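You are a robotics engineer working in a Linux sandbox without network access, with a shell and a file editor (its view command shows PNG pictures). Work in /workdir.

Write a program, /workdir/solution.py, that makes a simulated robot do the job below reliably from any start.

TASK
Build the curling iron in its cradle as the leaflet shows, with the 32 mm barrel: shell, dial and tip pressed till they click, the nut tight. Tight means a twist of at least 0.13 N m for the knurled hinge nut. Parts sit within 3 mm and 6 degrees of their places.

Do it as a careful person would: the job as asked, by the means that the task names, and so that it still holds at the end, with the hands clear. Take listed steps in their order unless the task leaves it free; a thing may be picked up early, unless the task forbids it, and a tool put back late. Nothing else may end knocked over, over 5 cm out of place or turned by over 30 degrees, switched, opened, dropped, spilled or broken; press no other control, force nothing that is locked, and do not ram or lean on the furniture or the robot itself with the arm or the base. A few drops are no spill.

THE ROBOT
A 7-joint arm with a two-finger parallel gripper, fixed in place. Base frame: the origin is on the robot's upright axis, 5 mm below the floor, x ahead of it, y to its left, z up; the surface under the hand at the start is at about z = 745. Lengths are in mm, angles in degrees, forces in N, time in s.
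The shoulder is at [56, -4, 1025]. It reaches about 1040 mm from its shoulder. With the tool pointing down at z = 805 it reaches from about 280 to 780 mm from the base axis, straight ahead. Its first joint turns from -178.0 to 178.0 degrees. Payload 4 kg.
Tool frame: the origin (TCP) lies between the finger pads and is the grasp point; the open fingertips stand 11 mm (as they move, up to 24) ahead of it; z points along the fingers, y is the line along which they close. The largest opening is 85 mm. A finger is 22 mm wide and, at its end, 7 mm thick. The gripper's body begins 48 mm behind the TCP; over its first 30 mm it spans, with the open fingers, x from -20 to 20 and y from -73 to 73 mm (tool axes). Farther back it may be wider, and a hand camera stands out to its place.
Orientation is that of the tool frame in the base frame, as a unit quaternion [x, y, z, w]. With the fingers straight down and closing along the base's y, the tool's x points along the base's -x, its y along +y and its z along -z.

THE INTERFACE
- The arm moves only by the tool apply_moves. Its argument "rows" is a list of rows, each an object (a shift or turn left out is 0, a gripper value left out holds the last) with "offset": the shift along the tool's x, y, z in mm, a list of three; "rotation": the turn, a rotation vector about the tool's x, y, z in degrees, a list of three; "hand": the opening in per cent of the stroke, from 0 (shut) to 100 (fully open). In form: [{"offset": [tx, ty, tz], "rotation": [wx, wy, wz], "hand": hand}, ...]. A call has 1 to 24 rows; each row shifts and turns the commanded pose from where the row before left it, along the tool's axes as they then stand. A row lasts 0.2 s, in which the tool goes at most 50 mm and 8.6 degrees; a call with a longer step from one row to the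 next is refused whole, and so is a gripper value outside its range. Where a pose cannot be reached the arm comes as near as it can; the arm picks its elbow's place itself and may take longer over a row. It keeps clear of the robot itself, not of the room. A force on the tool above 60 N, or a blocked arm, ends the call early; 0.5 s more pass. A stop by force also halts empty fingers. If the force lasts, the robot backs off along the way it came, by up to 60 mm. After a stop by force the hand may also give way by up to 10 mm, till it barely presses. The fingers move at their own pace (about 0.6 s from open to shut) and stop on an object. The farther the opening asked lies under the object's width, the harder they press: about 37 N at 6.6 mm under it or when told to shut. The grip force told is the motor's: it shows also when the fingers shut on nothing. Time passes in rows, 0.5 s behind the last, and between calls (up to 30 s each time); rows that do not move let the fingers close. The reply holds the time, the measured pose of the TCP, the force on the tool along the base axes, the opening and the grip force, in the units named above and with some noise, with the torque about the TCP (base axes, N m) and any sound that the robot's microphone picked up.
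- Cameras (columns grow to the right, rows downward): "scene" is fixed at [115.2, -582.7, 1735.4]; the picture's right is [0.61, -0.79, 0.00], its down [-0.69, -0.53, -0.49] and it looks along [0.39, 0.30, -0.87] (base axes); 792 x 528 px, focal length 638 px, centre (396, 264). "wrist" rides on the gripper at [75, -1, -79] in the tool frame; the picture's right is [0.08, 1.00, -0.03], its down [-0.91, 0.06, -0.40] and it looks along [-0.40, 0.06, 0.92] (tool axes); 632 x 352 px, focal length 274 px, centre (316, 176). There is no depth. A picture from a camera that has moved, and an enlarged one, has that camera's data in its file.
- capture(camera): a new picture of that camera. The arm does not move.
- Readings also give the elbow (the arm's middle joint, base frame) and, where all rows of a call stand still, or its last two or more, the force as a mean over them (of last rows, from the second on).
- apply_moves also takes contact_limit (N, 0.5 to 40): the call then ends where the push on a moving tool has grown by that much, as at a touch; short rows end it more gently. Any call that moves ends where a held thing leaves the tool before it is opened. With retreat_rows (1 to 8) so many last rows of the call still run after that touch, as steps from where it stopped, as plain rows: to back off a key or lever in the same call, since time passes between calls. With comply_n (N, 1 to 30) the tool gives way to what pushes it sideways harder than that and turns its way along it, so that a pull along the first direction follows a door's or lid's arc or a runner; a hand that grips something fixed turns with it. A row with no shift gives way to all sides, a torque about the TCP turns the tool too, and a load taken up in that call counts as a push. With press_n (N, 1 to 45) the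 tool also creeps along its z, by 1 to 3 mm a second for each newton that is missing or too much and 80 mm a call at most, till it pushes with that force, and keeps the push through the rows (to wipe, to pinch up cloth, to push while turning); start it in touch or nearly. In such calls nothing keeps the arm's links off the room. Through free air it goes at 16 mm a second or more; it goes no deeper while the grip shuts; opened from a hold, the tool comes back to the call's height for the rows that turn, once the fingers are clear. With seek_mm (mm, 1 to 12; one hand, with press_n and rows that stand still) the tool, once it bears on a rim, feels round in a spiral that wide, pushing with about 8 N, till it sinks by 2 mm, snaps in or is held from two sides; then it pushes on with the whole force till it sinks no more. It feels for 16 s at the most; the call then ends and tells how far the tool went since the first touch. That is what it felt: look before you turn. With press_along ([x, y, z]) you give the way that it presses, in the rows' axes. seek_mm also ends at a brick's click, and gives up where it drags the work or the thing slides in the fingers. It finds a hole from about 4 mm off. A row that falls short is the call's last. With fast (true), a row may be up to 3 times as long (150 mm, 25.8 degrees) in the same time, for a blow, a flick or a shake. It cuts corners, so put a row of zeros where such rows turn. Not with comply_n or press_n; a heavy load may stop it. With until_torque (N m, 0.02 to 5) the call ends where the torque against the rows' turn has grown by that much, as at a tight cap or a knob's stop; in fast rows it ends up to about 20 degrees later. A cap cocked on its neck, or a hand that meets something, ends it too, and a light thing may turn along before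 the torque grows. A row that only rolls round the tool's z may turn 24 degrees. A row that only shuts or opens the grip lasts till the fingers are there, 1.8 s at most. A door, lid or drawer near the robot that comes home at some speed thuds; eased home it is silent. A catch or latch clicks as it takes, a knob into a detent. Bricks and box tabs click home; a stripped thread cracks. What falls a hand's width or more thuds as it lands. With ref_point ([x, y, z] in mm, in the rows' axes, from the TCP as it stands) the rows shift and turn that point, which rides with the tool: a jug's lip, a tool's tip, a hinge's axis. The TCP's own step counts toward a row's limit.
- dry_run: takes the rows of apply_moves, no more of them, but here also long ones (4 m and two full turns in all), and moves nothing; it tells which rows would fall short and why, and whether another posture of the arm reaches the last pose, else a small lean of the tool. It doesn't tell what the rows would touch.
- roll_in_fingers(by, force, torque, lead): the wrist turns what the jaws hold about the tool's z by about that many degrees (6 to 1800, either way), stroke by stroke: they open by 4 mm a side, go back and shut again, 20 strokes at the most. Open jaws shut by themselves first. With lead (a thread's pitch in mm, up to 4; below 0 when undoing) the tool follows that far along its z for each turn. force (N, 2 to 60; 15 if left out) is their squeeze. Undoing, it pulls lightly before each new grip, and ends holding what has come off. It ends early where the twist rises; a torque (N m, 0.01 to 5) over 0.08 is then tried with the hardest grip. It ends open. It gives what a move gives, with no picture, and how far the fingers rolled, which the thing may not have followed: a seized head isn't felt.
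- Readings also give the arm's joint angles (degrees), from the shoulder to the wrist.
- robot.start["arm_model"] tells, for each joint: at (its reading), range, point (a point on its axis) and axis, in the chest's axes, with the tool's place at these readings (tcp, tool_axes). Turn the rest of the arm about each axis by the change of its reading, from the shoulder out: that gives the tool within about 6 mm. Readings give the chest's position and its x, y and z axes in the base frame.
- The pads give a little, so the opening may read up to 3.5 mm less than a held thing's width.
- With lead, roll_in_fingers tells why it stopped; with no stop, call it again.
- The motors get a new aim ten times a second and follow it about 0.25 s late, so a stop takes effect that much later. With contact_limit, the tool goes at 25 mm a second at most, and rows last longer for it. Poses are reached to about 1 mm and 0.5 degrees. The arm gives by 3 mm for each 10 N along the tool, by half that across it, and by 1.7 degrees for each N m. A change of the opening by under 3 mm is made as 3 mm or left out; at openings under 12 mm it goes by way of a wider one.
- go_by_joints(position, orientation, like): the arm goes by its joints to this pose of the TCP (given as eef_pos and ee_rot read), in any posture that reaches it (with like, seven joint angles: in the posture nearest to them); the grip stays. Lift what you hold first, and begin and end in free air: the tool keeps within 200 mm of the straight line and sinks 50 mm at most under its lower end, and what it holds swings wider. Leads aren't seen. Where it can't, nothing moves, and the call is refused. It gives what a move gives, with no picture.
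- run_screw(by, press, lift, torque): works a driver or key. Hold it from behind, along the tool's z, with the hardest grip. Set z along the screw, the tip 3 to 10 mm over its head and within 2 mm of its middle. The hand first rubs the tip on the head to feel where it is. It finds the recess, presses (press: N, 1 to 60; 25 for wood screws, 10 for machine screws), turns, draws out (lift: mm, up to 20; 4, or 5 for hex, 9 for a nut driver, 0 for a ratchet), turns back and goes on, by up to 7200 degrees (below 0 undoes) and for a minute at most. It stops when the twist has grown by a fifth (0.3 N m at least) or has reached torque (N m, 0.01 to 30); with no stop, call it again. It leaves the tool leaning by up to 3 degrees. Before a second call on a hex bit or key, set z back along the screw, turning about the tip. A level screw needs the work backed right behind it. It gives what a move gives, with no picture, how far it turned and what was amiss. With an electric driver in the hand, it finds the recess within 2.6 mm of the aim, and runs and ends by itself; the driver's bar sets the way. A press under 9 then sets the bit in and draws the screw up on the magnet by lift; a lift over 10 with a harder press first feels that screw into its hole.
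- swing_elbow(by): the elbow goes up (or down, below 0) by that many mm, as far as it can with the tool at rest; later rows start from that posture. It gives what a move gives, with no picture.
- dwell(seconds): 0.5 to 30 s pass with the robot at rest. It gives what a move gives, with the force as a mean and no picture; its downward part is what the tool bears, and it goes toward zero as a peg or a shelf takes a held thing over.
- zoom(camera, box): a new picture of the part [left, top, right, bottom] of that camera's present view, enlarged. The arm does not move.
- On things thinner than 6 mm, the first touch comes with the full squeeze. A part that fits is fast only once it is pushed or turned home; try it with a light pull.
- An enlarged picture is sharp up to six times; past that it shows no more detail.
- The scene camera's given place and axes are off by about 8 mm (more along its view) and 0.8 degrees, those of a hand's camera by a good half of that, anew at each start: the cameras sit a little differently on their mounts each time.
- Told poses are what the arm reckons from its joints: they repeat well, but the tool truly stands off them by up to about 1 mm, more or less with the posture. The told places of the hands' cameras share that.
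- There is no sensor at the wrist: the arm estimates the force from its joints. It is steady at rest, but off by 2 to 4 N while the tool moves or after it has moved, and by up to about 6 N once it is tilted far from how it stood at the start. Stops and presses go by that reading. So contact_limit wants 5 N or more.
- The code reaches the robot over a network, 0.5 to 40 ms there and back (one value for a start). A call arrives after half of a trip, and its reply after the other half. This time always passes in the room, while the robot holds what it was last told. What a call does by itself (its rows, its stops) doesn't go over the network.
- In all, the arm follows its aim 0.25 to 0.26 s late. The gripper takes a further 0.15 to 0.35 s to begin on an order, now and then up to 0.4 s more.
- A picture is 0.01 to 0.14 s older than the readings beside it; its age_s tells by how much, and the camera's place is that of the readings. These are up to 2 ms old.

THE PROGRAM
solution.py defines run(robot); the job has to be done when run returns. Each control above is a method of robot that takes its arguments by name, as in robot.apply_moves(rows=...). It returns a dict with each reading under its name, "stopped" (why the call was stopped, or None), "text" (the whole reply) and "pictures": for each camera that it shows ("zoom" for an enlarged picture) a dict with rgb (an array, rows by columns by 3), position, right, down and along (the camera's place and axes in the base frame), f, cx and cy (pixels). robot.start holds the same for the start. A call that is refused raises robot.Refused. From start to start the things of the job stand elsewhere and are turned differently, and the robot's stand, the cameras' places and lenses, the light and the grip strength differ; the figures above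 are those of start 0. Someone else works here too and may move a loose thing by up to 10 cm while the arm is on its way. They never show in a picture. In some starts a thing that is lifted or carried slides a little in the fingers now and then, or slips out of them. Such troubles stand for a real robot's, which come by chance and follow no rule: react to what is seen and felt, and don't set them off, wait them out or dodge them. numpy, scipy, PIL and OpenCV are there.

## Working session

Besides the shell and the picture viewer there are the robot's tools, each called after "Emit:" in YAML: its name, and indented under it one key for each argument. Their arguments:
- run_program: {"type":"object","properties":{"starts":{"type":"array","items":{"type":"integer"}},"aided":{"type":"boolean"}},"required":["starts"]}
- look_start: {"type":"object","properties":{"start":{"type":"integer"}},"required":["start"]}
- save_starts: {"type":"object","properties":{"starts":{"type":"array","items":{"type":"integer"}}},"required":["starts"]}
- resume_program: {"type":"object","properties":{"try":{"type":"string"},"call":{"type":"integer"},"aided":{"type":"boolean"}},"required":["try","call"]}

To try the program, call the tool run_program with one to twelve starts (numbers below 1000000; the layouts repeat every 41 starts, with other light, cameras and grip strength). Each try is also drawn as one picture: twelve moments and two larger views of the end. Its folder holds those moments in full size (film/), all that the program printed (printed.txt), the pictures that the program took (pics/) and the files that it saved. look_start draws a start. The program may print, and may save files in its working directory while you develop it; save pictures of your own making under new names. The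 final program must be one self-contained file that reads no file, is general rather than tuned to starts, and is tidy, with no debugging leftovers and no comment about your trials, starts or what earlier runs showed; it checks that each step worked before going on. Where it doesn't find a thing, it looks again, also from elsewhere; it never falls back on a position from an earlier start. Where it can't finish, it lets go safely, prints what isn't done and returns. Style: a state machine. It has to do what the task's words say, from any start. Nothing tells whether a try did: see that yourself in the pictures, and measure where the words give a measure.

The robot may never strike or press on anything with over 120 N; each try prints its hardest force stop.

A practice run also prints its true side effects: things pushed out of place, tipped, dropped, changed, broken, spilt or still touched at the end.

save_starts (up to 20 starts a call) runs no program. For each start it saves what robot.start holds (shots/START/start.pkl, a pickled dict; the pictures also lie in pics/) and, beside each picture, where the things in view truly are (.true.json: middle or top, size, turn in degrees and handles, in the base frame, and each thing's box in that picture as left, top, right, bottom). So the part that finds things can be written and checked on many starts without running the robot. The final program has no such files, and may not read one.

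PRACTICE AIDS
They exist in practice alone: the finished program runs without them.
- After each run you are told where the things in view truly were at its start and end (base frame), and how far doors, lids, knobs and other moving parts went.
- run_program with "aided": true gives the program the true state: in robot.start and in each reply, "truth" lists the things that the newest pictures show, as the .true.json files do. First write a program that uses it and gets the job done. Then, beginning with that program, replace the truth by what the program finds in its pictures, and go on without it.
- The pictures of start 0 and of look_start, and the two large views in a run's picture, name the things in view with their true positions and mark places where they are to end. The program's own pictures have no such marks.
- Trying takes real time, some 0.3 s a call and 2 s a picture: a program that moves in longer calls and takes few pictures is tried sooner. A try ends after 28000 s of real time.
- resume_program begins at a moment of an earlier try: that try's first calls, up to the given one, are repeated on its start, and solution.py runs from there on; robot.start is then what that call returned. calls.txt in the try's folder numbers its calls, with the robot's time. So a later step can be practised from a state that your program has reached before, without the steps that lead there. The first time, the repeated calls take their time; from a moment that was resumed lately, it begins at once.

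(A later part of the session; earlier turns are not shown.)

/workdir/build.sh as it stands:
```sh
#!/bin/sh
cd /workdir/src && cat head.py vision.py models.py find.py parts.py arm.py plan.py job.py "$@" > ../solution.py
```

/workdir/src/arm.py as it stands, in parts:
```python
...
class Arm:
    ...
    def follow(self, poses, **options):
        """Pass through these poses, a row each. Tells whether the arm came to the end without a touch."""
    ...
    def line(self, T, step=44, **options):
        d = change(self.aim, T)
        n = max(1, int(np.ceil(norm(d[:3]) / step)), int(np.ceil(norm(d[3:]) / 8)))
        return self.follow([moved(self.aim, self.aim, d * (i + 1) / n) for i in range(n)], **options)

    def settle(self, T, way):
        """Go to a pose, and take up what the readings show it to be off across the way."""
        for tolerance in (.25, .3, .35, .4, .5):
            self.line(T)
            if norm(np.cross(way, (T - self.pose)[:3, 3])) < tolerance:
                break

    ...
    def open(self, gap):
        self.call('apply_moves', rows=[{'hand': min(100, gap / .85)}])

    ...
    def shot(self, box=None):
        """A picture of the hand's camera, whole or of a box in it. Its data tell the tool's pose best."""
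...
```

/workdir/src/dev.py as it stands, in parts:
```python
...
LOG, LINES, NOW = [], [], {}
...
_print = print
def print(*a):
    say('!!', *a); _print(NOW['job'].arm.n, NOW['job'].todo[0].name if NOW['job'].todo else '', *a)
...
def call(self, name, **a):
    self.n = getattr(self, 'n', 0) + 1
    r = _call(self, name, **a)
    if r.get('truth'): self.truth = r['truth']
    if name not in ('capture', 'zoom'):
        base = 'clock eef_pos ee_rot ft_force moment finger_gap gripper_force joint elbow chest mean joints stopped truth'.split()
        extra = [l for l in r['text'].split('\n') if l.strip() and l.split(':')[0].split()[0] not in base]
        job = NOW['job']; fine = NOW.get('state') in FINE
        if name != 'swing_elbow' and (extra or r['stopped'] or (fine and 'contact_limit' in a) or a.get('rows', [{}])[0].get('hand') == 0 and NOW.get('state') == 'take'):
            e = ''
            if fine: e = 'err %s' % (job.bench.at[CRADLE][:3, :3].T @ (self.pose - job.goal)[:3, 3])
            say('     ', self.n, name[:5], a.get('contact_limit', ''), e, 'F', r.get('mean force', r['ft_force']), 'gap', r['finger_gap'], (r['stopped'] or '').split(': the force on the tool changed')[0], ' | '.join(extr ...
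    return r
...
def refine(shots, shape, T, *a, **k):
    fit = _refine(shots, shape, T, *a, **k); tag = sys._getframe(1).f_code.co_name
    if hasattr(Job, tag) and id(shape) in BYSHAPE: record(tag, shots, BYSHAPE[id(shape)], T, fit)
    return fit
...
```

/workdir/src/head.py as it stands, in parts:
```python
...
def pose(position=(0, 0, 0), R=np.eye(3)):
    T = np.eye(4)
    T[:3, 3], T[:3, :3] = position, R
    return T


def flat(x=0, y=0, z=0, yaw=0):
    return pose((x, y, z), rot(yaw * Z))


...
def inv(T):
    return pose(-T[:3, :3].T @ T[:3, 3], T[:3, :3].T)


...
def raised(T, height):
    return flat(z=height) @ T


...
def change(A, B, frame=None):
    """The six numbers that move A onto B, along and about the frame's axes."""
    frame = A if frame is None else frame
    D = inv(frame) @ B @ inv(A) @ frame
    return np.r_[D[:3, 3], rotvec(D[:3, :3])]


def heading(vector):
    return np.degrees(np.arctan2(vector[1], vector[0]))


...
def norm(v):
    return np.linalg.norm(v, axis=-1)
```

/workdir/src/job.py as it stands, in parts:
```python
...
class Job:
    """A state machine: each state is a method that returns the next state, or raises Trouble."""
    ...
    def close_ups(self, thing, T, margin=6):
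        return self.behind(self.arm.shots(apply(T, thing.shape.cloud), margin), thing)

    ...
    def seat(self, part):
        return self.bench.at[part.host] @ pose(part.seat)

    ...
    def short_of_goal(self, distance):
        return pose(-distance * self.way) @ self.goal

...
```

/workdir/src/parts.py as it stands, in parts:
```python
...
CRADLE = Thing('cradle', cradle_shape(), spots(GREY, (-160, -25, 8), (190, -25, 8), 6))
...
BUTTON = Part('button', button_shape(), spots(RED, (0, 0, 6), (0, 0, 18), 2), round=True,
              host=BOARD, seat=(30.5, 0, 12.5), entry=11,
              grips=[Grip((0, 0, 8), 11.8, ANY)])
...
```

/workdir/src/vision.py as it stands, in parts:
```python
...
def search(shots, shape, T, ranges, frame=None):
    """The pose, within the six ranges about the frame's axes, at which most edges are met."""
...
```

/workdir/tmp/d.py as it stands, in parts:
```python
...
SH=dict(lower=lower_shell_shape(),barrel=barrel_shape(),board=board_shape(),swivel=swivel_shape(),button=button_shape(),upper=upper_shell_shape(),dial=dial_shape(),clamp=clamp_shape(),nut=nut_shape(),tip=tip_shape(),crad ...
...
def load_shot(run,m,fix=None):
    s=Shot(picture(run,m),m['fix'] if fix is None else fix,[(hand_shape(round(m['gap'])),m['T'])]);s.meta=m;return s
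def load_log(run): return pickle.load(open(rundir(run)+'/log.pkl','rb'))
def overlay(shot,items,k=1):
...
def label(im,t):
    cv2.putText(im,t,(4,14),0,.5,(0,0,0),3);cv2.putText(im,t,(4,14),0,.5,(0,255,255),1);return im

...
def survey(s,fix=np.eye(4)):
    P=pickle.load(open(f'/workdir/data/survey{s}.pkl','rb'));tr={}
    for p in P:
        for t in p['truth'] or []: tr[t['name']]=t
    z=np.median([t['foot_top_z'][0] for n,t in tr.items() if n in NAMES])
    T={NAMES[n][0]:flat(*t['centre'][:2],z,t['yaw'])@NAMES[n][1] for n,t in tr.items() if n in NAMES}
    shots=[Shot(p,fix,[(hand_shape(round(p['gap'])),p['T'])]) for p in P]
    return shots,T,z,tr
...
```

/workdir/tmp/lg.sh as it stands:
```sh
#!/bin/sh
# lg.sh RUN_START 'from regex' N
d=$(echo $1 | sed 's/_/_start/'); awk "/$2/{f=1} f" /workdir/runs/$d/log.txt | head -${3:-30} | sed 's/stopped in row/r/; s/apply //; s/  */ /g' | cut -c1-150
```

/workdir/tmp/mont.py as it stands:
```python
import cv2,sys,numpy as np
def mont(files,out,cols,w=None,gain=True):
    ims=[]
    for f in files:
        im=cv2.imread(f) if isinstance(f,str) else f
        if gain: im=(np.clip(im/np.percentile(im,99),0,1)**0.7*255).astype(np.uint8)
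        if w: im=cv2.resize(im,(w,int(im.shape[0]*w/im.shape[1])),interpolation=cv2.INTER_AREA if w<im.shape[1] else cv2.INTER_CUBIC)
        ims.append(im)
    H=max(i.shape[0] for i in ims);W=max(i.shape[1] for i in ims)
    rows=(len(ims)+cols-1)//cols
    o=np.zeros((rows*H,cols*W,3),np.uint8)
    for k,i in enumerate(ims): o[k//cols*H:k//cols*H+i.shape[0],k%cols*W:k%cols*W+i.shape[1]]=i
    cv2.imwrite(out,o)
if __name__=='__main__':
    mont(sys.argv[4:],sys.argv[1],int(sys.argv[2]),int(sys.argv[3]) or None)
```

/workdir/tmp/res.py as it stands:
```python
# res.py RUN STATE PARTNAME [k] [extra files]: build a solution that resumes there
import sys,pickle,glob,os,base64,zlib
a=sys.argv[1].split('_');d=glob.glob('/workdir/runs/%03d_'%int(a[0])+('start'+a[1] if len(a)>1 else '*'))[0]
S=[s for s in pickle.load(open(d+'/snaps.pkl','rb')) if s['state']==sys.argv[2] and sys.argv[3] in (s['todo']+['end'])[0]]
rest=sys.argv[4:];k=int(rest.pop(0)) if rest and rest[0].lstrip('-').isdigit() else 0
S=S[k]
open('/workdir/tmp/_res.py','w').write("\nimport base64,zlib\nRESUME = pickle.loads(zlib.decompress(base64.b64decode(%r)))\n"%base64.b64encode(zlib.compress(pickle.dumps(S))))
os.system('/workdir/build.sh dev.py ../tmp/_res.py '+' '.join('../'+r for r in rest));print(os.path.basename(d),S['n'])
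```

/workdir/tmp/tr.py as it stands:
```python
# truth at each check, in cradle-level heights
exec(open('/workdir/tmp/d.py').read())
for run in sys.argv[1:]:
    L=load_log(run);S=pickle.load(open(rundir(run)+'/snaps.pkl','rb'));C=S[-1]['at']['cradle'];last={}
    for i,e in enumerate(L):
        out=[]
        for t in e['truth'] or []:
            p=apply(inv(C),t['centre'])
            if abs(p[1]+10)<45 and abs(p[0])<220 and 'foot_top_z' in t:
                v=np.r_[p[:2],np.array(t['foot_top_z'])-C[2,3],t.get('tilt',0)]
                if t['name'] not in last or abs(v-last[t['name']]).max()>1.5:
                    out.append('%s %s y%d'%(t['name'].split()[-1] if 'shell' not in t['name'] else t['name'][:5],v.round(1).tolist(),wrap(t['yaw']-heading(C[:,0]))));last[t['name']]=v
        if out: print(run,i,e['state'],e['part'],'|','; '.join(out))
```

```bash
cd /workdir && tmp/lg.sh 023_3 'INSERT swivel' 9;  tmp/lg.sh 023_3 'TAKE upper' 200 | grep -v 'sight_cradle\|RELEASE\|APPROACH\| sight '; echo; tmp/lg.sh 023_13 'TAKE upper' 200 | grep -v 'sight_cradle\|RELEASE\|APPROACH\| sight ' | sed 's/gap.*//'
```

```text
285 t325 cpu27 INSERT swivel 
 287 6 err [0.08 0.11 6.37] F [2.0, -1.9, 2.2] gap 23.4 r 10 
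 291 6 err [-0.01 -0.3 6.27] F [2.5, -2.4, 2.3] gap 23.4 r 6 
 295 6 err [-0.2 0.17 6.37] F [1.0, -1.4, 3.1] gap 23.4 r 6 
 300 6 err [ 0.91 -0.06 -0.73] F [1.0, -1.3, 7.1] gap 23.4 
300 t342 cpu27 RELEASE swivel 
303 t346 cpu27 CHECK swivel 
 #51 sight_cradle cradle 1 0.90 [-0.04 -0.01 -0.2 -0. 0. -0.01]
 #52 check swivel 1 0.98 [ 1.21 -0.01 2.92 -0.04 9.68 0.08]
355 t396 cpu28 TAKE upper shell polar [692. -54. 757. -95. -0. 0.] final True opening 50 width 35.6
 358 F [-0.34, -1.69, 1.01] gap 36.0 
 #65 sight_held upper shell 3 0.97 [-0.04 -0.1 -0. 0. 0. 0.2 ]
363 t403 cpu28 CARRY upper shell 
 #67 carry lower shell 3 0.00 [-0. 0. 0. 0. -0. 0.]
 #68 sight_held upper shell 3 0.97 [ 0.43 0.29 -0.99 -0. 0.86 0.15]
 #69 sight_held upper shell 3 0.89 [ 0.14 0.09 0. 0. 0.35 -0.02]
372 t406 cpu29 INSERT upper shell 
 378 6 err [0.66 0.25 5.07] F [2.7, -2.1, 6.5] gap 36.0 
 379 6 err [0.66 0.61 3.77] F [0.7, -2.8, 2.9] gap 36.0 r 5 
 380 11 err [0.81 0.95 3.57] F [0.5, -1.9, 3.3] gap 36.0 r 6 
380 t418 cpu29 PRESS upper shell 
 381 12 err [0.47 0.73 3.57] F [1.2, -1.6, 2.2] gap 36.0 r 7 
 382 20 err [0.51 1.23 3.47] F [0.0, -2.7, 3.4] gap 36.0 r 10 
 383 30 err [0.31 1.34 3.67] F [0.5, -3.4, 4.1] gap 36.0 r 13 
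 384 40 err [0.46 1.67 1.27] F [0.3, -2.4, 4.8] gap 36.0 r 17 
!! NO SNAP
387 t434 cpu29 CHECK upper shell 
 #71 check upper shell 3 0.99 [ 0.75 1.16 5.93 -0.4 -3.35 -0.05]
 #72 check upper shell 3 0.64 [-1.31 0.74 -0. 0. -0. -0.5 ]
400 t446 cpu29 TAKE dial polar [301. -45. 758. 45. 0. 0.] final True opening 36 width 21.5
 404 F [1.02, -1.82, 0.32] gap 21.7 
 #75 sight_held dial 1 0.98 [ 0.77 0.11 0. -0. -0. 0. ]
407 t452 cpu29 CARRY dial 
 #77 carry board 1 1.00 [ 0.23 0.35 -0. -0. 0. -0.01]
 #78 sight_held dial 1 0.97 [-0.06 -0. 0. -0. 0. -0. ]
412 t456 cpu29 INSERT dial 
 418 6 err [-0.08 0.24 2.9 ] F [0.0, -1.6, 0.1] gap 21.7 r 14 
418 t463 cpu29 PRESS dial 
 419 12 err [-0.16 0.55 2.8 ] F [-0.7, -0.9, 0.9] gap 21.7 r 6 
 420 20 err [-0.33 0.8 2. ] F [-0.2, -1.2, 1.8] gap 21.7 r 10 
 421 30 err [ 0.05 1.88 -2.4 ] F [-1.9, -0.5, 3.2] gap 21.7 r 15 heard: snap, snap
424 t473 cpu29 CHECK dial 
 #80 check dial 1 0.99 [ 0.02 0.76 -0.39 -0.15 0.93 -0. ]
 #81 check dial 1 1.00 [ 0.22 0.99 -0. -0. 0. -0. ]
440 t486 cpu30 TAKE clamp polar [397. -61. 758. 130. 0. 0.] final True opening 19 width 5.4
 445 F [0.27, -1.53, 2.87] gap 5.6 
 #84 sight_held clamp 3 0.89 [ 0.55 -0.01 -0. -0. 0. -0.14]
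450 t493 cpu30 CARRY clamp 
 #86 carry lower shell 3 0.92 [ 0.1 -1.23 0. 0. 0. -0.16]
 #87 sight_held clamp 3 0.94 [ 0.26 -0.15 -0.27 -0. 0.37 -0.17]
 #88 sight_held clamp 3 0.93 [ 0.19 -0.12 -0.22 0. 0.2 -0.12]
459 t497 cpu30 INSERT clamp 
 465 6 err [ 0.44 0.25 -0.29] F [1.4, -1.6, 2.8] gap 5.6 r 21 
468 t509 cpu30 CHECK clamp 
 #90 check clamp 3 0.68 [ 2.33 3.21 -5. 1.21 -2.92 -1.11]
 #91 check clamp 3 0.56 [ 1.44 0.59 -0. 0. 0. 0.14]
481 t520 cpu30 TAKE nut polar [532. -71. 760. 71. 0. -0.] final True opening 36 width 21.5
 488 F [0.97, -2.89, 2.0] gap 22.8 
 #94 sight_held nut 1 0.99 [ 0.52 0.12 0. -0. 0. 0. ]
491 t528 cpu30 CARRY nut 
 #96 carry lower shell 2 0.82 [ 0.4 -0.15 0. -0. 0. 0.03]
 #97 sight_held nut 1 0.99 [-0.01 0.02 -0. -0. 0. 0. ]
497 t532 cpu31 INSERT nut 
 503 6 err [ 0.34 0.57 10.26] F [1.9, -2.8, 2.4] gap 22.8 r 7 
 506 6 err [ 0.38 1.07 10.06] F [1.1, -4.2, 2.0] gap 22.8 r 7 
 511 6 err [-0.23 0.91 9.86] F [2.6, -4.2, 2.4] gap 22.8 r 7 
 514 6 err [-0.04 1.16 9.76] F [2.1, -4.8, 1.9] gap 22.8 r 7 
 519 6 err [0.13 1.26 9.26] F [2.2, -4.4, 2.8] gap 22.4 r 6 
 526 6 err [0.05 1.21 9.56] F [1.1, -3.6, 1.8] gap 22.4 r 7 
 532 6 err [0.57 0.95 8.46] F [0.7, -1.7, 1.2] gap 22.4 r 9 
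532 t566 cpu31 SCREW nut 
 533 roll_ err [0.84 0.18 5.06] F [2.13, -3.11, 2.02] gap 34.3 fingers rolled: 1010.0 | strokes: 6
 534 roll_ err [0.16 1.04 4.06] F [0.51, -3.3, 1.19] gap 34.3 fingers rolled: 900.0 | strokes: 6
 535 roll_ err [-0.04 1.16 4.26] F [-1.15, -3.4, 1.36] gap 33.2 the twist at the wrist rose to the torque asked for fingers rolled: 502.0 | strokes: 5
538 t756 cpu31 CHECK nut 
 #99 check nut 1 1.00 [ 0.84 0.8 2.89 0.26 2. -0.01]
 #100 check nut 1 0.99 [ 0.1 1.87 0. -0. -0. 0. ]
550 t771 cpu31 TAKE tip polar [544. 18. 761. 25. 0. -0.] final True opening 46 width 31.5
 555 F [0.26, -3.49, 4.02] gap 30.8 
 #103 sight_held tip 1 0.85 [ 0.8 0.15 0. 0. -0. 0.02]
558 t778 cpu31 CARRY tip 
 #105 carry 32 mm barrel 1 1.00 [ 0. -0.73 0. 0. 0. 0.06]
 #106 sight_held tip 1 0.79 [-0.31 0.01 0.1 0. -0.84 -0.04]
 #107 sight_held tip 1 0.78 [-0.06 0.02 0. 0. -0.2 -0.02]
563 t782 cpu31 INSERT tip 
 568 6 err [-4.46 -0.79 0.52] F [-0.5, -1.6, -0.3] gap 30.8 r 14 
 569 11 err [-4.37 -0.37 0.52] F [1.5, -2.1, 0.7] gap 30.8 r 8 
569 t790 cpu31 PRESS tip 
 570 12 err [-4.29 -0.68 0.82] F [2.2, -1.1, 0.4] gap 30.8 r 9 
 571 20 err [-3.35 -0.66 1.52] F [1.6, 0.2, 1.5] gap 30.8 r 14 
 572 30 err [-1.16 0.75 5.02] F [1.5, -1.0, 3.3] gap 30.8 r 19 
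 573 40 err [-0.02 1.01 8.32] F [3.9, -1.2, 2.3] gap 30.8 r 23 
!! NO SNAP
576 t809 cpu31 CHECK tip 
 #109 check tip 1 0.68 [ 3.95 0.5 1.22 -0.04 -11.39 1.62]
 #110 check tip 1 0.54 [ 0.62 0.23 -0. -0. 0. 0.23]
579 t810 cpu31 FINISH 
!! The curling iron is built.

517 t570 cpu27 TAKE upper shell polar [ 696. -51. 768. -129. -0. 0.] final True opening 50 width 35.6
 524 F [-0.04, 2.09, 0.82] 
 #69 sight_held upper shell 3 0.93 [ 0.03 0.24 -0. 0. 0. -0.08]
529 t578 cpu27 CARRY upper shell 
 #71 carry lower shell 3 0.00 [-0. 0. 0. -0. -0. 0.]
 #72 sight_held upper shell 3 0.97 [ 0.74 0.05 -0.62 0. 1.39 0.34]
 #73 sight_held upper shell 3 0.92 [ 0.3 -0.02 -0. -0. 0.73 0.31]
538 t583 cpu27 INSERT upper shell 
 544 6 err [0.07 0.22 8.44] F [-1.9, 0.2, 1.1] 
 551 6 err [0.86 0.06 8.94] F [0.0, 2.3, 1.5] 
 558 6 err [ 0.04 -0.28 9.04] F [-0.9, 1.6, 2.7] 
 562 6 err [-0.5 0.56 8.84] F [-0.4, 1.1, 1.9] 
 569 6 err [-0.37 1.05 8.64] F [-0.3, 3.2, 2.0] 
 573 6 err [0.16 0.01 9.04] F [-2.1, 1.9, 1.2] 
 578 6 err [-0.54 0.06 9.04] F [0.1, 0.5, 1.9] 
 583 6 err [-0.05 -0.08 8.74] F [-0.2, 1.7, 1.0] 
 586 6 err [ 0.82 -0.54 8.84] F [-2.1, 1.7, 2.3] 
 593 6 err [-0.3 -0.76 9.24] F [0.0, -0.4, 0.4] 
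 600 6 err [-0.07 1.03 8.94] F [-1.2, 0.1, 3.4] 
 605 6 err [0.68 1.58 8.94] F [-0.8, 2.0, 1.0] 
 612 6 err [0.44 1.09 8.54] F [-2.0, 1.1, 0.5] 
 619 6 err [ 0.52 -0.52 9.24] F [0.3, 1.3, 1.6] 
 623 6 err [-0.72 0.37 8.74] F [-1.2, 2.0, 1.3] 
 628 6 err [-1.2 -0.69 8.54] F [-1.7, 0.5, 0.8] 
 632 6 err [0.52 0.78 8.64] F [-0.6, -0.3, 2.1] 
 636 6 err [ 0.73 -0.33 8.94] F [0.7, -0.1, 0.9] 
 643 6 err [ 0.31 -0.7 9.04] F [-1.2, 0.8, 0.1] 
 650 6 err [-1.75 -0.05 9.04] F [0.7, 1.4, 2.9] 
 655 6 err [-0.55 -0.04 8.84] F [-2.9, 2.1, 1.3] 
 658 6 err [ 0.08 -1.09 8.94] F [-0.4, 0.9, 1.4] 
 663 6 err [0.88 0.26 1.94] F [-0.8, 0.9, 0.1] 
663 t701 cpu28 PRESS upper shell 
 664 12 err [0.98 0.25 1.84] F [-1.8, 0.9, -0.3] 
 665 20 err [1.09 0.34 1.84] F [-1.9, 0.8, 2.1] 
 666 30 err [ 1.46 -0.09 0.74] F [-2.9, 1.5, 0.6] 
669 t711 cpu28 CHECK upper shell 
 #75 check upper shell 3 0.99 [ 1.34 -0.34 2.02 -0.54 -0.76 0.17]
 #76 check upper shell 3 0.95 [ 0.66 -0.35 0. -0. 0. 0.32]
682 t722 cpu28 TAKE dial polar [343. 33. 769. -33. 0. 0.] final True opening 36 width 21.5
 686 F [-0.3, 0.52, 0.46] 
 #79 sight_held dial 1 0.99 [ 0.55 0.11 0. 0. -0. 0. ]
689 t729 cpu28 CARRY dial 
 #81 carry board 2 0.74 [ 0.65 -0.33 0. 0. 0. 0.01]
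 #82 sight_held dial 1 0.99 [-0.07 0.05 0. -0. 0. 0. ]
696 t735 cpu28 INSERT dial 
 698 6 err [ 0.02 -0.1 -0.27] F [-2.0, 2.2, 2.1] 
698 t740 cpu28 PRESS dial 
 699 12 err [-0.22 0.72 0.03] F [-0.3, 0.2, 1.9] 
 700 20 err [-0.02 0.71 0.03] F [-0.7, 1.7, 1.4] 
 701 30 err [-0.11 0.81 -0.07] F [-0.3, 1.4, 3.2] 
 702 40 err [-0.12 0.71 -0.17] F [-2.4, 1.5, 4.1] 
!! NO SNAP
705 t754 cpu28 CHECK dial 
 #84 check dial 1 1.00 [-0.35 0.43 0.36 0.1 -0.01 -0. ]
 #85 check dial 1 1.00 [-0.22 0.32 0. 0. 0. 0. ]
720 t764 cpu29 TAKE clamp polar [311. -13. 769. 133. 0. 0.] final True opening 19 width 5.4
 727 F [0.83, 0.82, 1.51] 
 #88 sight_held clamp 3 0.91 [ 0.42 0.18 -0. -0. 0. 0.16]
732 t773 cpu29 CARRY clamp 
 #90 carry lower shell 3 0.99 [ 1.03 0.14 -0. 0. 0. 0.1 ]
 #91 sight_held clamp 3 0.93 [ 0.22 -0.29 -0.65 -0. 0.54 -0.18]
 #92 sight_held clamp 3 0.92 [ 0.15 -0.21 -0.46 -0. 0.42 -0.12]
741 t776 cpu29 INSERT clamp 
 747 6 err [0.21 0.29 0.64] F [-0.1, 1.7, 2.5] 
750 t787 cpu29 CHECK clamp 
 #94 check clamp 3 0.92 [ 0.32 0.4 0.08 0.03 -0.25 0. ]
 #95 check clamp 3 0.92 [ 0.39 0.33 0. -0. -0. 0.02]
763 t799 cpu29 TAKE nut polar [695. -38. 773. 38. 18. -24.] final False opening 36 width 21.5
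 766 F [-0.57, 1.71, -0.5] 
767 t804 cpu29 SET_DOWN nut 
779 t820 cpu30 TAKE nut polar [660. -30. 771. 31. -0. -0.] final True opening 36 width 21.5
 786 F [-1.34, 0.41, 1.07] 
 #100 sight_held nut 1 0.98 [-0.02 0.15 0. 0. 0. 0. ]
789 t829 cpu30 CARRY nut 
 #102 carry lower shell 2 1.00 [0.08 0.34 0. 0. 0. 0.15]
 #103 sight_held nut 1 0.99 [ 0.02 0.02 0. -0. 0. 0. ]
795 t835 cpu30 INSERT nut 
 797 6 err [ 0.07 -0.08 6.97] F [-0.1, 1.9, 1.9] 
797 t838 cpu30 SCREW nut 
 798 roll_ err [-1.61 -1.06 4.17] F [-0.12, 0.62, 1.71] 
 799 roll_ err [ 0.22 -0.69 3.07] F [0.6, 0.14, 0.47] 
 800 roll_ err [ 0.56 -0.22 2.87] F [-1.15, 0.97, 0.64] 
803 t1016 cpu30 CHECK nut 
 #105 check nut 1 1.00 [ 0.94 0.09 1.11 0.27 -1.71 0.01]
 #106 check nut 1 1.00 [ 0.18 -0.34 0. 0. -0. -0. ]
814 t1028 cpu30 TAKE tip polar [ 399. 46. 772. -138. 0. -0.] final True opening 46 width 31.5
 821 F [-0.57, 1.01, 1.42] 
 #109 sight_held tip 1 1.00 [ 0.45 0.09 -0. 0. 0. -0.01]
824 t1036 cpu30 CARRY tip 
 #111 carry 32 mm barrel 2 0.52 [ 0.3 -0.52 -0. 0. 0. 0.05]
 #112 sight_held tip 1 0.98 [ 0.27 0.02 -0.3 -0. 0.16 -0.01]
 #113 sight_held tip 1 0.98 [ 0.08 0.03 -0. 0. 0.2 -0.02]
830 t1040 cpu30 INSERT tip 
 832 6 err [-9.34 0.15 0.57] F [-0.3, 3.6, -0.8] 
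 839 6 err [-9.47 -0.24 0.17] F [-0.6, 2.9, -0.7] 
 844 6 err [-9.73 0.28 -0.23] F [-0.8, 1.3, -0.7] 
 851 6 err [-9.26 -0.06 -0.13] F [-0.7, 1.7, -0.4] 
 857 6 err [-9.43 0.26 0.87] F [-0.7, 1.8, 0.1] 
 861 6 err [-9.71 0.58 0.67] F [0.7, 3.0, -0.3] 
 867 6 err [-9.4 -0.65 -0.03] F [0.7, 1.4, -0.1] 
 872 6 err [-9.26 -0.16 -0.33] F [1.1, 1.1, 0.6] 
 875 6 err [-9.48 0.96 0.07] F [-0.3, 3.0, 1.3] 
 882 6 err [-9.3 0.75 -0.83] F [-1.9, 2.2, 0.6] 
 886 6 err [-9.39 -0.45 1.27] F [-1.3, 2.6, 0.5] 
 891 6 err [-9.44 0.16 -0.63] F [0.0, 2.0, -0.4] 
 896 6 err [-9.57 -0.23 -1.03] F [-0.8, 3.3, -0.1] 
 903 6 err [-9.54 -1.14 0.27] F [-1.7, 1.5, 0.5] 
 910 6 err [-9.5 -0.64 0.57] F [-1.4, 4.8, -0.1] 
 913 6 err [-9.56 -1.44 -0.23] F [-1.1, 1.7, -0.2] 
 918 6 err [-9.53 -1.04 -0.63] F [-0.5, 1.5, 0.1] 
 921 6 err [-9.47 1.16 -0.23] F [-0.1, 3.4, -0.7] 
 928 6 err [-9.48 1.06 1.07] F [0.2, 1.1, 1.4] 
 932 6 err [-9.46 -0.04 -1.13] F [-0.3, 1.6, -0.4] 
 935 6 err [-9.56 1.27 0.87] F [-1.6, 0.4, -0.5] 
 939 6 err [-9.45 -1.25 0.97] F [-0.5, 1.3, -0.8] 
 946 6 err [-9.56 -0.04 1.27] F [0.5, 1.1, 1.5] 
 949 6 err [-9.4 -0.65 -1.43] F [1.3, 2.5, 0.8] 
 952 6 err [-9.51 0.56 -0.73] F [-0.9, 1.5, -0.7] 
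!! insert: the tip does not go in
954 t1163 cpu31 RECOVER tip 
954 t1163 cpu31 SET_DOWN tip 
 956 7 F [-0.2, 2.6, 0.9] 
966 t1177 cpu31 TAKE tip polar [ 331. 18. 772. -105. 0. -0.] final True opening 46 width 31.5
 973 F [-1.38, 0.13, 1.16] 
 #116 sight_held tip 1 0.99 [ 0.45 0.1 -0. 0. -0. -0.02]
976 t1186 cpu31 CARRY tip 
 #118 carry 32 mm barrel 2 0.50 [ 1.38 -1.37 -0. 0. -0. 0.13]
 #119 sight_held tip 1 0.99 [ 0. 0.01 -0.2 -0. -0.32 -0.02]
 #120 sight_held tip 1 1.00 [-0.09 0.01 0. -0. -0.19 -0.02]
982 t1190 cpu31 INSERT tip 
 986 6 err [-10.96 -0.03 -0.32] F [-1.0, 2.0, 0.5] 
 989 6 err [-11.11 0.58 0.58] F [-2.0, 1.8, 1.8] 
 996 6 err [-11.07 -0.12 0.78] F [-0.6, 2.6, -0.6] 
 1000 6 err [-11.13 0.38 0.28] F [-0.6, 1.5, 1.2] 
 1007 6 err [0.89 0.19 0.88] F [-0.6, 1.8, -0.8] 
1007 t1216 cpu31 PRESS tip 
1010 t1219 cpu31 CHECK tip 
 #122 check tip 1 0.94 [ 0.13 0.3 0.38 -0.02 0.44 0.06]
 #123 check tip 1 0.94 [ 0.13 0.31 0. -0. 0. 0.05]
1013 t1220 cpu31 FINISH 
!! The curling iron is built.
```

```bash
cd /workdir && cat > tmp/x7.py <<'E'

def insert(self):
    arm = self.arm; NOW['state'] = 'x'; C = self.bench.at[CRADLE][:3, :3]
    def tr(): arm.shot(); _print([(t['foot_top_z'], t['tilt'], t['yaw']) for t in arm.truth if 'button' in t['name'] or 'board' in t['name']])
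    rng = np.random.default_rng(0)
    for yaw in [0, -6, -12, -18, -24, -30, -36, -42, -48, -54, -60, -66, -72, -78, -84, -90, -96, -102]:
        self.goal = self.seat(BUTTON) @ flat(yaw=180 + yaw - heading(inv(self.held)[:, 0])) @ inv(self.held)
        out = []
        for i in range(5):
            d = pose(C @ (*rng.normal(size=2) * .15, 0))
            arm.line(d @ self.short_of_goal(8.5)); arm.line(d @ self.short_of_goal(8.5))
            arm.line(pose(3.9 * self.way) @ arm.aim, step=1.3, contact_limit=10)
            out.append('(%.1f %.1f) %.1f' % tuple(C.T @ (arm.pose - self.goal)[:3, 3]))
        arm.line(pose(-3.9 * self.way) @ arm.aim)
        _print(yaw + 12, *out)
    tr()
Job.insert = insert
E
python3 tmp/res.py 023_14 insert button tmp/x7.py
```

```text
023_start14 325
```

Emit:
resume_program:
  try: "023_start14"
  call: 325
  aided: true

```text
start 14: the program ran to its end; ended at 630 s after 290 calls; force stops 0; side effects: mi button is still touched; picture: runs/027_start14/film.png
truly, at the start (base frame, mm): lower handle shell middle [537.0, -378.0, 763.0], turned -85.0 degrees; medium barrel middle [494.0, 256.0, 755.0], turned 84.0 degrees; control board middle [286.0, -389.0, 756.0], turned -150.0 degrees; cord swivel middle [443.0, -406.0, 747.0], turned 39.0 degrees; power button middle [388.0, 424.0, 748.0], turned -167.0 degrees; iron clamp middle [385.0, -132.0, 752.0], turned 91.0 degrees; upper handle shell middle [301.0, -514.0, 747.0], turned -167.0 degrees; heat dial middle [355.0, -403.0, 745.0], turned 147.0 degrees; knurled hinge nut middle [413.0, 93.0, 745.0], turned 130.0 degrees; cool tip middle [398.0, 364.0, 754.0], turned 175.0 degrees; leaflet middle [785.0, -172.0, 871.0], turned -102.0 degrees
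truly, at the end (base frame, mm): lower handle shell middle [507.0, -146.0, 780.0], turned -97.0 degrees; medium barrel middle [524.0, -2.0, 773.0], turned -95.0 degrees; control board middle [506.0, -158.0, 784.0], turned -97.0 degrees; cord swivel middle [496.0, -245.0, 771.0], turned -97.0 degrees; power button middle [503.0, -189.0, 795.0], turned 171.0 degrees; iron clamp middle [385.0, -132.0, 752.0], turned 91.0 degrees; upper handle shell middle [301.0, -514.0, 747.0], turned -167.0 degrees; heat dial middle [355.0, -403.0, 745.0], turned 147.0 degrees; knurled hinge nut middle [413.0, 93.0, 745.0], turned 130.0 degrees; cool tip middle [398.0, 364.0, 754.0], turned 175.0 degrees; leaflet middle [785.0, -172.0, 871.0], turned -102.0 degrees
12 (-0.0 0.5) 6.2 (0.0 0.3) 6.2 (-0.2 0.4) 5.9 (-0.4 0.3) 6.1 (0.1 0.7) 5.9
6 (-0.0 0.6) 6.0 (-0.0 0.5) 6.1 (0.0 0.1) 5.9 (0.0 0.1) 6.1 (0.0 -0.0) 6.2
0 (-0.0 0.5) 6.1 (0.6 0.4) 6.0 (0.0 0.3) 6.2 (-0.1 0.7) 5.8 (0.1 0.8) 6.2
-6 (-0.0 0.4) 6.1 (0.6 0.5) 6.1 (0.2 0.0) 6.2 (0.1 0.3) 6.3 (0.8 -0.2) 6.2
-12 (0.1 -0.3) 6.2 (0.3 0.2) 6.2 (0.1 0.3) 5.9 (0.1 0.4) 6.1 (0.5 0.3) 6.2
-18 (-0.0 -0.1) 6.0 (0.1 0.2) 6.3 (0.0 0.3) 6.1 (-0.1 0.3) 6.1 (0.6 0.1) 5.8
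-24 (0.2 -0.1) 6.0 (0.4 0.4) 6.1 (0.1 0.3) 6.1 (0.1 0.5) 6.1 (0.3 -0.0) 6.3
-30 (0.6 -0.1) 6.1 (0.2 0.2) 5.8 (0.2 0.4) 6.1 (0.3 0.3) 6.1 (0.3 0.4) 6.1
-36 (0.2 0.0) 6.2 (0.4 -0.2) 6.2 (-0.0 0.5) 6.2 (0.2 0.2) 6.0 (-0.0 0.5) 6.0
-42 (0.0 0.4) 6.0 (0.1 0.0) 6.1 (0.3 0.4) 6.0 (0.3 -0.2) 6.2 (-0.1 0.3) 6.0
-48 (0.3 0.2) 6.3 (0.3 0.6) 5.9 (0.2 0.2) 5.9 (0.1 0.2) 6.0 (0.1 0.3) 6.1
-54 (0.3 0.6) 6.0 (0.1 -0.3) 6.2 (0.4 0.2) 6.1 (0.6 0.2) 5.9 (-0.2 0.6) 6.0
-60 (0.3 0.2) 6.2 (0.3 0.0) 6.0 (0.0 -0.1) 6.0 (-0.3 -0.1) 6.1 (-0.0 -0.5) 6.0
-66 (-0.1 0.0) 6.0 (0.3 0.5) 6.0 (0.3 0.5) 6.1 (0.3 0.7) 6.0 (0.2 0.3) 5.9
-72 (0.2 0.1) 5.8 (0.4 0.1) 5.9 (0.3 -0.3) 6.2 (-0.0 -0.1) 5.9 (0.6 0.9) 5.7
-78 (-0.1 -0.1) 5.8 (0.0 0.3) 6.0 (-0.0 0.1) 6.0 (0.3 0.1) 5.9 (0.1 -0.1) 5.8
-84 (0.5 -0.6) 6.0 (0.1 0.1) 5.8 (-0.0 -0.1) 5.9 (-0.1 -0.3) 6.0 (-0.1 0.4) 6.0
-90 (1.1 0.1) 5.8 (0.6 0.2) 5.9 (0.6 -0.0) 5.8 (0.0 0.6) 5.9 (-0.0 0.1) 5.9
[([765.0, 802.0], 1, -97.0), ([785.0, 804.0], 0, 171.0)]
615 button Not done: button, upper shell, dial, clamp, nut, tip
cpu 1
```

```bash
cd /workdir && cat > tmp/v.py <<'E'
# v.py run pattern... [run pattern...]: overlays of logged fits
exec(open('/workdir/tmp/d.py').read())
ims=[]
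for a in sys.argv[1:]:
    if re.fullmatch(r'\d\d\d_\d+',a): run=a;L=load_log(run);continue
    if re.fullmatch(r'[\d,]+',a): a='^('+a.replace(',','|')+'):'
    for i,e in enumerate(L):
        key='%d:%s:%s'%(i,e['name'],e['tag'])
        if re.search(a,key):
            for m in e['shots']:
                s=load_shot(run,m);s.hiders+=[(BY[n].shape,K) for n,K in e['hiders']]
                ims.append(label(overlay(s,[(SH[e['name']],e['T'])]),run+' '+key+' %.2f'%e['share']))
print(len(ims));mont(ims[:12],'/workdir/tmp/a.png',3 if len(ims)>4 else 2,gain=False,w=int(os.environ.get('W',0)) or None)
E
python3 tmp/v.py 023_3 102,103,105,107,109 023_13 111,113,123
```

```text
9
```

View /workdir/tmp/a.png

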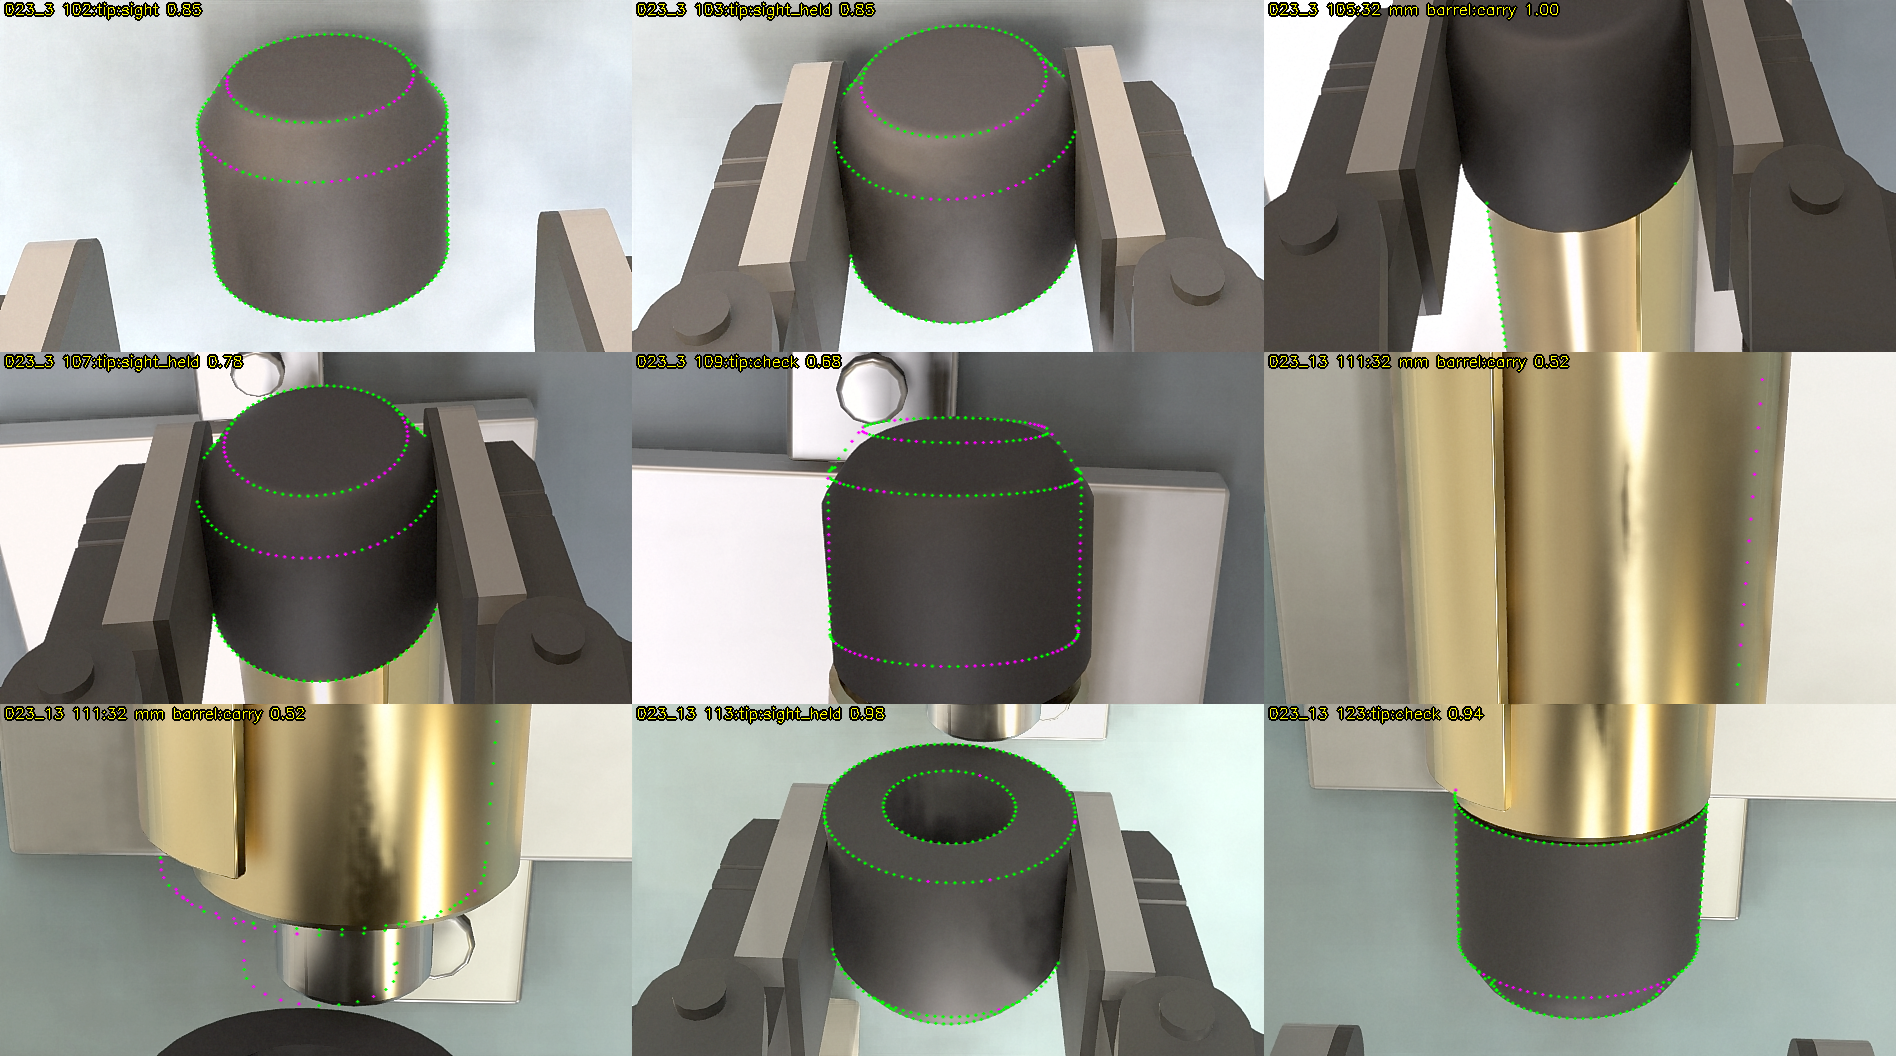

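```bash
cd /workdir && cat > tmp/x7.py <<'E'

def insert(self):
    arm = self.arm; NOW['state'] = 'x'; C = self.bench.at[CRADLE][:3, :3]
    def rep(tag): _print(tag, C.T @ (arm.pose - self.goal)[:3, 3], (C.T @ arm.reply['ft_force']).round(1), 'heard' in arm.reply['text'] or '')
    def tr(): arm.shot(); _print([(t['foot_top_z'], t['tilt']) for t in arm.truth if 'button' in t['name'] or 'board' in t['name']])
    arm.settle(self.short_of_goal(10), self.way); rep('above')
    arm.line(pose(7 * self.way) @ arm.aim, step=1.2, contact_limit=6); rep('tap')
    inward = (arm.kinematics.column - arm.pose[:3, 3]) * (1, 1, 0); inward /= norm(inward)
    for i in range(14):
        A = arm.aim; d = (self.way + .15 * inward) * 1.5
        keep = pose(d) @ A
        arm.follow([pose(d * (j + 1) / 8) @ A @ flat(yaw=y) for j, y in enumerate((8, 16, 8, 0, -8, -16, -8, 0))], contact_limit=40); rep('down')
        if self.missing < -1: break
    tr()
    arm.line(raised(arm.pose, 0)); arm.open(20); arm.line(raised(arm.aim, 30)); tr()
    T = self.seat(BUTTON); s = self.close_ups(BUTTON, T); _print(change(T, refine(s, BUTTON.shape, T, (.3, .3, 3, 0, 0, 0)).pose))
Job.insert = insert
E
python3 tmp/res.py 023_14 insert button tmp/x7.py
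```

```text
023_start14 325
```

Emit:
resume_program:
  try: "023_start14"
  call: 325
  aided: true

```text
start 14: the program ran to its end; ended at 412 s after 22 calls; force stops 0; side effects: none; picture: runs/028_start14/film.png
truly, at the start (base frame, mm): lower handle shell middle [537.0, -378.0, 763.0], turned -85.0 degrees; medium barrel middle [494.0, 256.0, 755.0], turned 84.0 degrees; control board middle [286.0, -389.0, 756.0], turned -150.0 degrees; cord swivel middle [443.0, -406.0, 747.0], turned 39.0 degrees; power button middle [388.0, 424.0, 748.0], turned -167.0 degrees; iron clamp middle [385.0, -132.0, 752.0], turned 91.0 degrees; upper handle shell middle [301.0, -514.0, 747.0], turned -167.0 degrees; heat dial middle [355.0, -403.0, 745.0], turned 147.0 degrees; knurled hinge nut middle [413.0, 93.0, 745.0], turned 130.0 degrees; cool tip middle [398.0, 364.0, 754.0], turned 175.0 degrees; leaflet middle [785.0, -172.0, 871.0], turned -102.0 degrees
truly, at the end (base frame, mm): lower handle shell middle [507.0, -146.0, 780.0], turned -97.0 degrees; medium barrel middle [524.0, -2.0, 773.0], turned -98.0 degrees; control board middle [506.0, -159.0, 781.0], turned -97.0 degrees; cord swivel middle [496.0, -244.0, 772.0], turned -97.0 degrees; power button middle [503.0, -190.0, 785.0], turned -84.0 degrees; iron clamp middle [385.0, -132.0, 752.0], turned 91.0 degrees; upper handle shell middle [301.0, -514.0, 747.0], turned -167.0 degrees; heat dial middle [355.0, -403.0, 745.0], turned 147.0 degrees; knurled hinge nut middle [413.0, 93.0, 745.0], turned 130.0 degrees; cool tip middle [398.0, 364.0, 754.0], turned 175.0 degrees; leaflet middle [785.0, -172.0, 871.0], turned -102.0 degrees
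above [-0.29  0.24 10.84] [-2.   0.8  2.8] 
tap [-0.1   0.26  6.44] [-0.  -0.8  3.5] 
down [0.27 0.6  5.94] [ 0.2 -0.4  4.8] 
down [0.42 1.03 4.74] [-0.5 -1.7  6.1] 
down [0.23 0.9  3.84] [-1.4 -0.3  5.1] 
down [0.32 1.01 3.24] [0.5 0.2 9.7] 
down [0.51 1.14 2.14] [ 0.1 -2.2 12.6] 
down [0.46 1.53 1.54] [-0.8 -1.3 10.8] 
down [0.4  1.22 0.64] [ 1.4 -0.3 12.5] 
down [ 0.3   1.21 -0.66] [ 0.3 -1.6 13.4] 
down [ 0.51  1.14 -1.56] [-1.2 -2.3 16. ] 
[([763.0, 799.0], 0), ([775.0, 794.0], 0)]
[([763.0, 799.0], 0), ([775.0, 794.0], 0)]
[-0.    0.84  0.05 -0.   -0.   -0.  ]
347 button Not done: button, upper shell, dial, clamp, nut, tip
cpu 0
```

```bash
cd /workdir && for s in 14 2 13; do tmp/lg.sh 023_$s 'INSERT lower' 90 | awk '/APPROACH button/{exit} 1' | grep 'err\|INSERT\|check.* -\?0\. .* -\?0\. \|check swivel' | sed 's/gap.*//; s/.*INSERT//'; done; python3 tmp/tr.py 023_14 023_2 | grep 'swivel \['; python3 - <<'E'
exec(open('/workdir/tmp/d.py').read())
sh,T,z,tr=survey(14)
for n,t in tr.items(): print(n,t['size'],t.get('tilt'))
E
python3 tmp/v.py 023_3 45,50,52 023_14 54
```

```text
 lower shell 
 170 6 err [ 0.12 0.2 -0.2 ] F [-0.8, 0.4, 6.9] 
 #24 check lower shell 3 0.96 [ 0.38 0.54 0. 0. -0. -0. ]
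 32 mm barrel 
 212 6 err [ 0.24 -0.15 19.25] F [0.6, 1.2, 1.1] 
 213 6 err [-0.41 0.18 0.35] F [0.5, -0.9, 2.3] 
 #34 check 32 mm barrel 2 0.97 [-0.52 0.24 0. -0. -0. 0.45]
 board 
 252 6 err [-0.63 0.12 0.28] F [0.4, 1.6, 3.1] 
 #44 check board 2 0.97 [-0.69 0.27 0. -0. 0. 0.09]
 swivel 
 288 6 err [-0.11 0.26 6.93] F [-1.4, -0.4, 3.0] 
 292 6 err [-0.32 -0.47 6.73] F [-0.9, -0.2, 2.1] 
 298 6 err [ 0.63 -0.05 -0.27] F [-0.3, 0.2, 3.4] 
 #53 check swivel 1 0.93 [ 1.21 0.48 1.13 -0.14 0.11 -0.27]
 #54 check swivel 1 0.93 [ 0.9 0.49 0. -0. -0. -0.29]
 lower shell 
 147 6 err [-0.06 0.15 0.2 ] F [-0.3, 2.1, 1.2] 
 #21 check lower shell 3 0.98 [-0.19 0.12 -0. 0. -0. 0.11]
 32 mm barrel 
 189 6 err [ 0.25 0.17 18.9 ] F [-0.6, 0.3, 0.3] 
 190 6 err [ 0.04 0.56 -0.2 ] F [-0.7, 1.1, 1.2] 
 #31 check 32 mm barrel 3 0.98 [-0.32 0.49 0. -0. 0. 0.42]
 board 
 228 6 err [-0.55 0.02 -0.12] F [-0.3, 1.2, 0.8] 
 #41 check board 2 0.98 [-0.82 0.51 0. 0. 0. 0.27]
 swivel 
 260 6 err [ 0.6 -0.16 -0.59] F [-0.3, -0.1, 2.4] 
 #50 check swivel 1 0.94 [ 1.13 0.08 0.79 -0.07 0.19 -0.06]
 #51 check swivel 1 0.93 [ 0.88 0.12 0. 0. 0. -0.1 ]
 lower shell 
 153 6 err [ 0.37 -0.2 -0.16] F [-1.3, 0.3, 0.7] 
 #21 check lower shell 3 0.99 [-0.24 0.21 0. 0. -0. -0.21]
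 32 mm barrel 
 197 6 err [-0.29 0.28 19.73] F [-0.8, 1.9, 1.7] 
 198 6 err [-0.07 0.57 0.03] F [-1.6, 1.5, 1.3] 
 #31 check 32 mm barrel 2 1.00 [ 0.3 0.33 0. -0. 0. -0.06]
 board 
 242 6 err [0.59 0.39 0.06] F [0.2, 1.2, 1.0] 
 #41 check board 2 0.98 [ 0.11 0.57 0. -0. 0. -0.15]
 swivel 
 280 6 err [0.03 0.02 6.43] F [0.5, 2.2, 0.1] 
 284 6 err [-0.28 -0.06 6.43] F [-0.3, 0.4, 0.9] 
 287 6 err [ 0.51 -0.22 6.53] F [-0.9, 0.3, 2.0] 
 294 6 err [0.04 0.22 6.23] F [-1.2, 0.6, -0.1] 
 299 6 err [ 0.66 -0.93 -0.47] F [-0.9, 0.1, 1.2] 
 #50 check swivel 1 0.96 [ 0.64 -0.75 1.1 -0.13 0.13 -0.13]
 #51 check swivel 1 0.93 [ 0.29 -0.71 0. -0. -0. -0.14]
023_14 48 carry swivel | swivel [167.4, 2.2, 56.1, 74.1, 1.0] y0
023_14 52 check swivel | swivel [168.6, 0.3, 25.1, 43.1, 0.0] y0
023_14 61 approach button | swivel [168.8, -0.7, 20.1, 47.1, 11.0] y0
023_2 45 carry swivel | swivel [168.2, 0.1, 56.2, 74.2, 1.0] y0
023_2 49 check swivel | swivel [169.2, 0.1, 25.2, 43.2, 0.0] y0
023_2 58 approach button | swivel [170.2, -0.9, 19.2, 47.2, 11.0] y0
lower handle shell [198.0, 36.0, 49.0] 0
medium barrel [33.0, 38.0, 197.0] 90
control board [109.0, 24.0, 36.0] 0
cord swivel [52.0, 24.0, 18.0] 1
power button [17.0, 17.0, 19.0] 0
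iron clamp [320.0, 72.0, 27.0] 0
upper handle shell [170.0, 36.0, 17.0] 0
heat dial [22.0, 22.0, 14.0] 0
knurled hinge nut [22.0, 22.0, 14.0] 0
cool tip [31.0, 31.0, 26.0] 90
thin barrel [30.0, 30.0, 197.0] 90
thick barrel [39.0, 45.0, 197.0] 90
leaflet [420.0, 193.0, 265.0] 0
5
```

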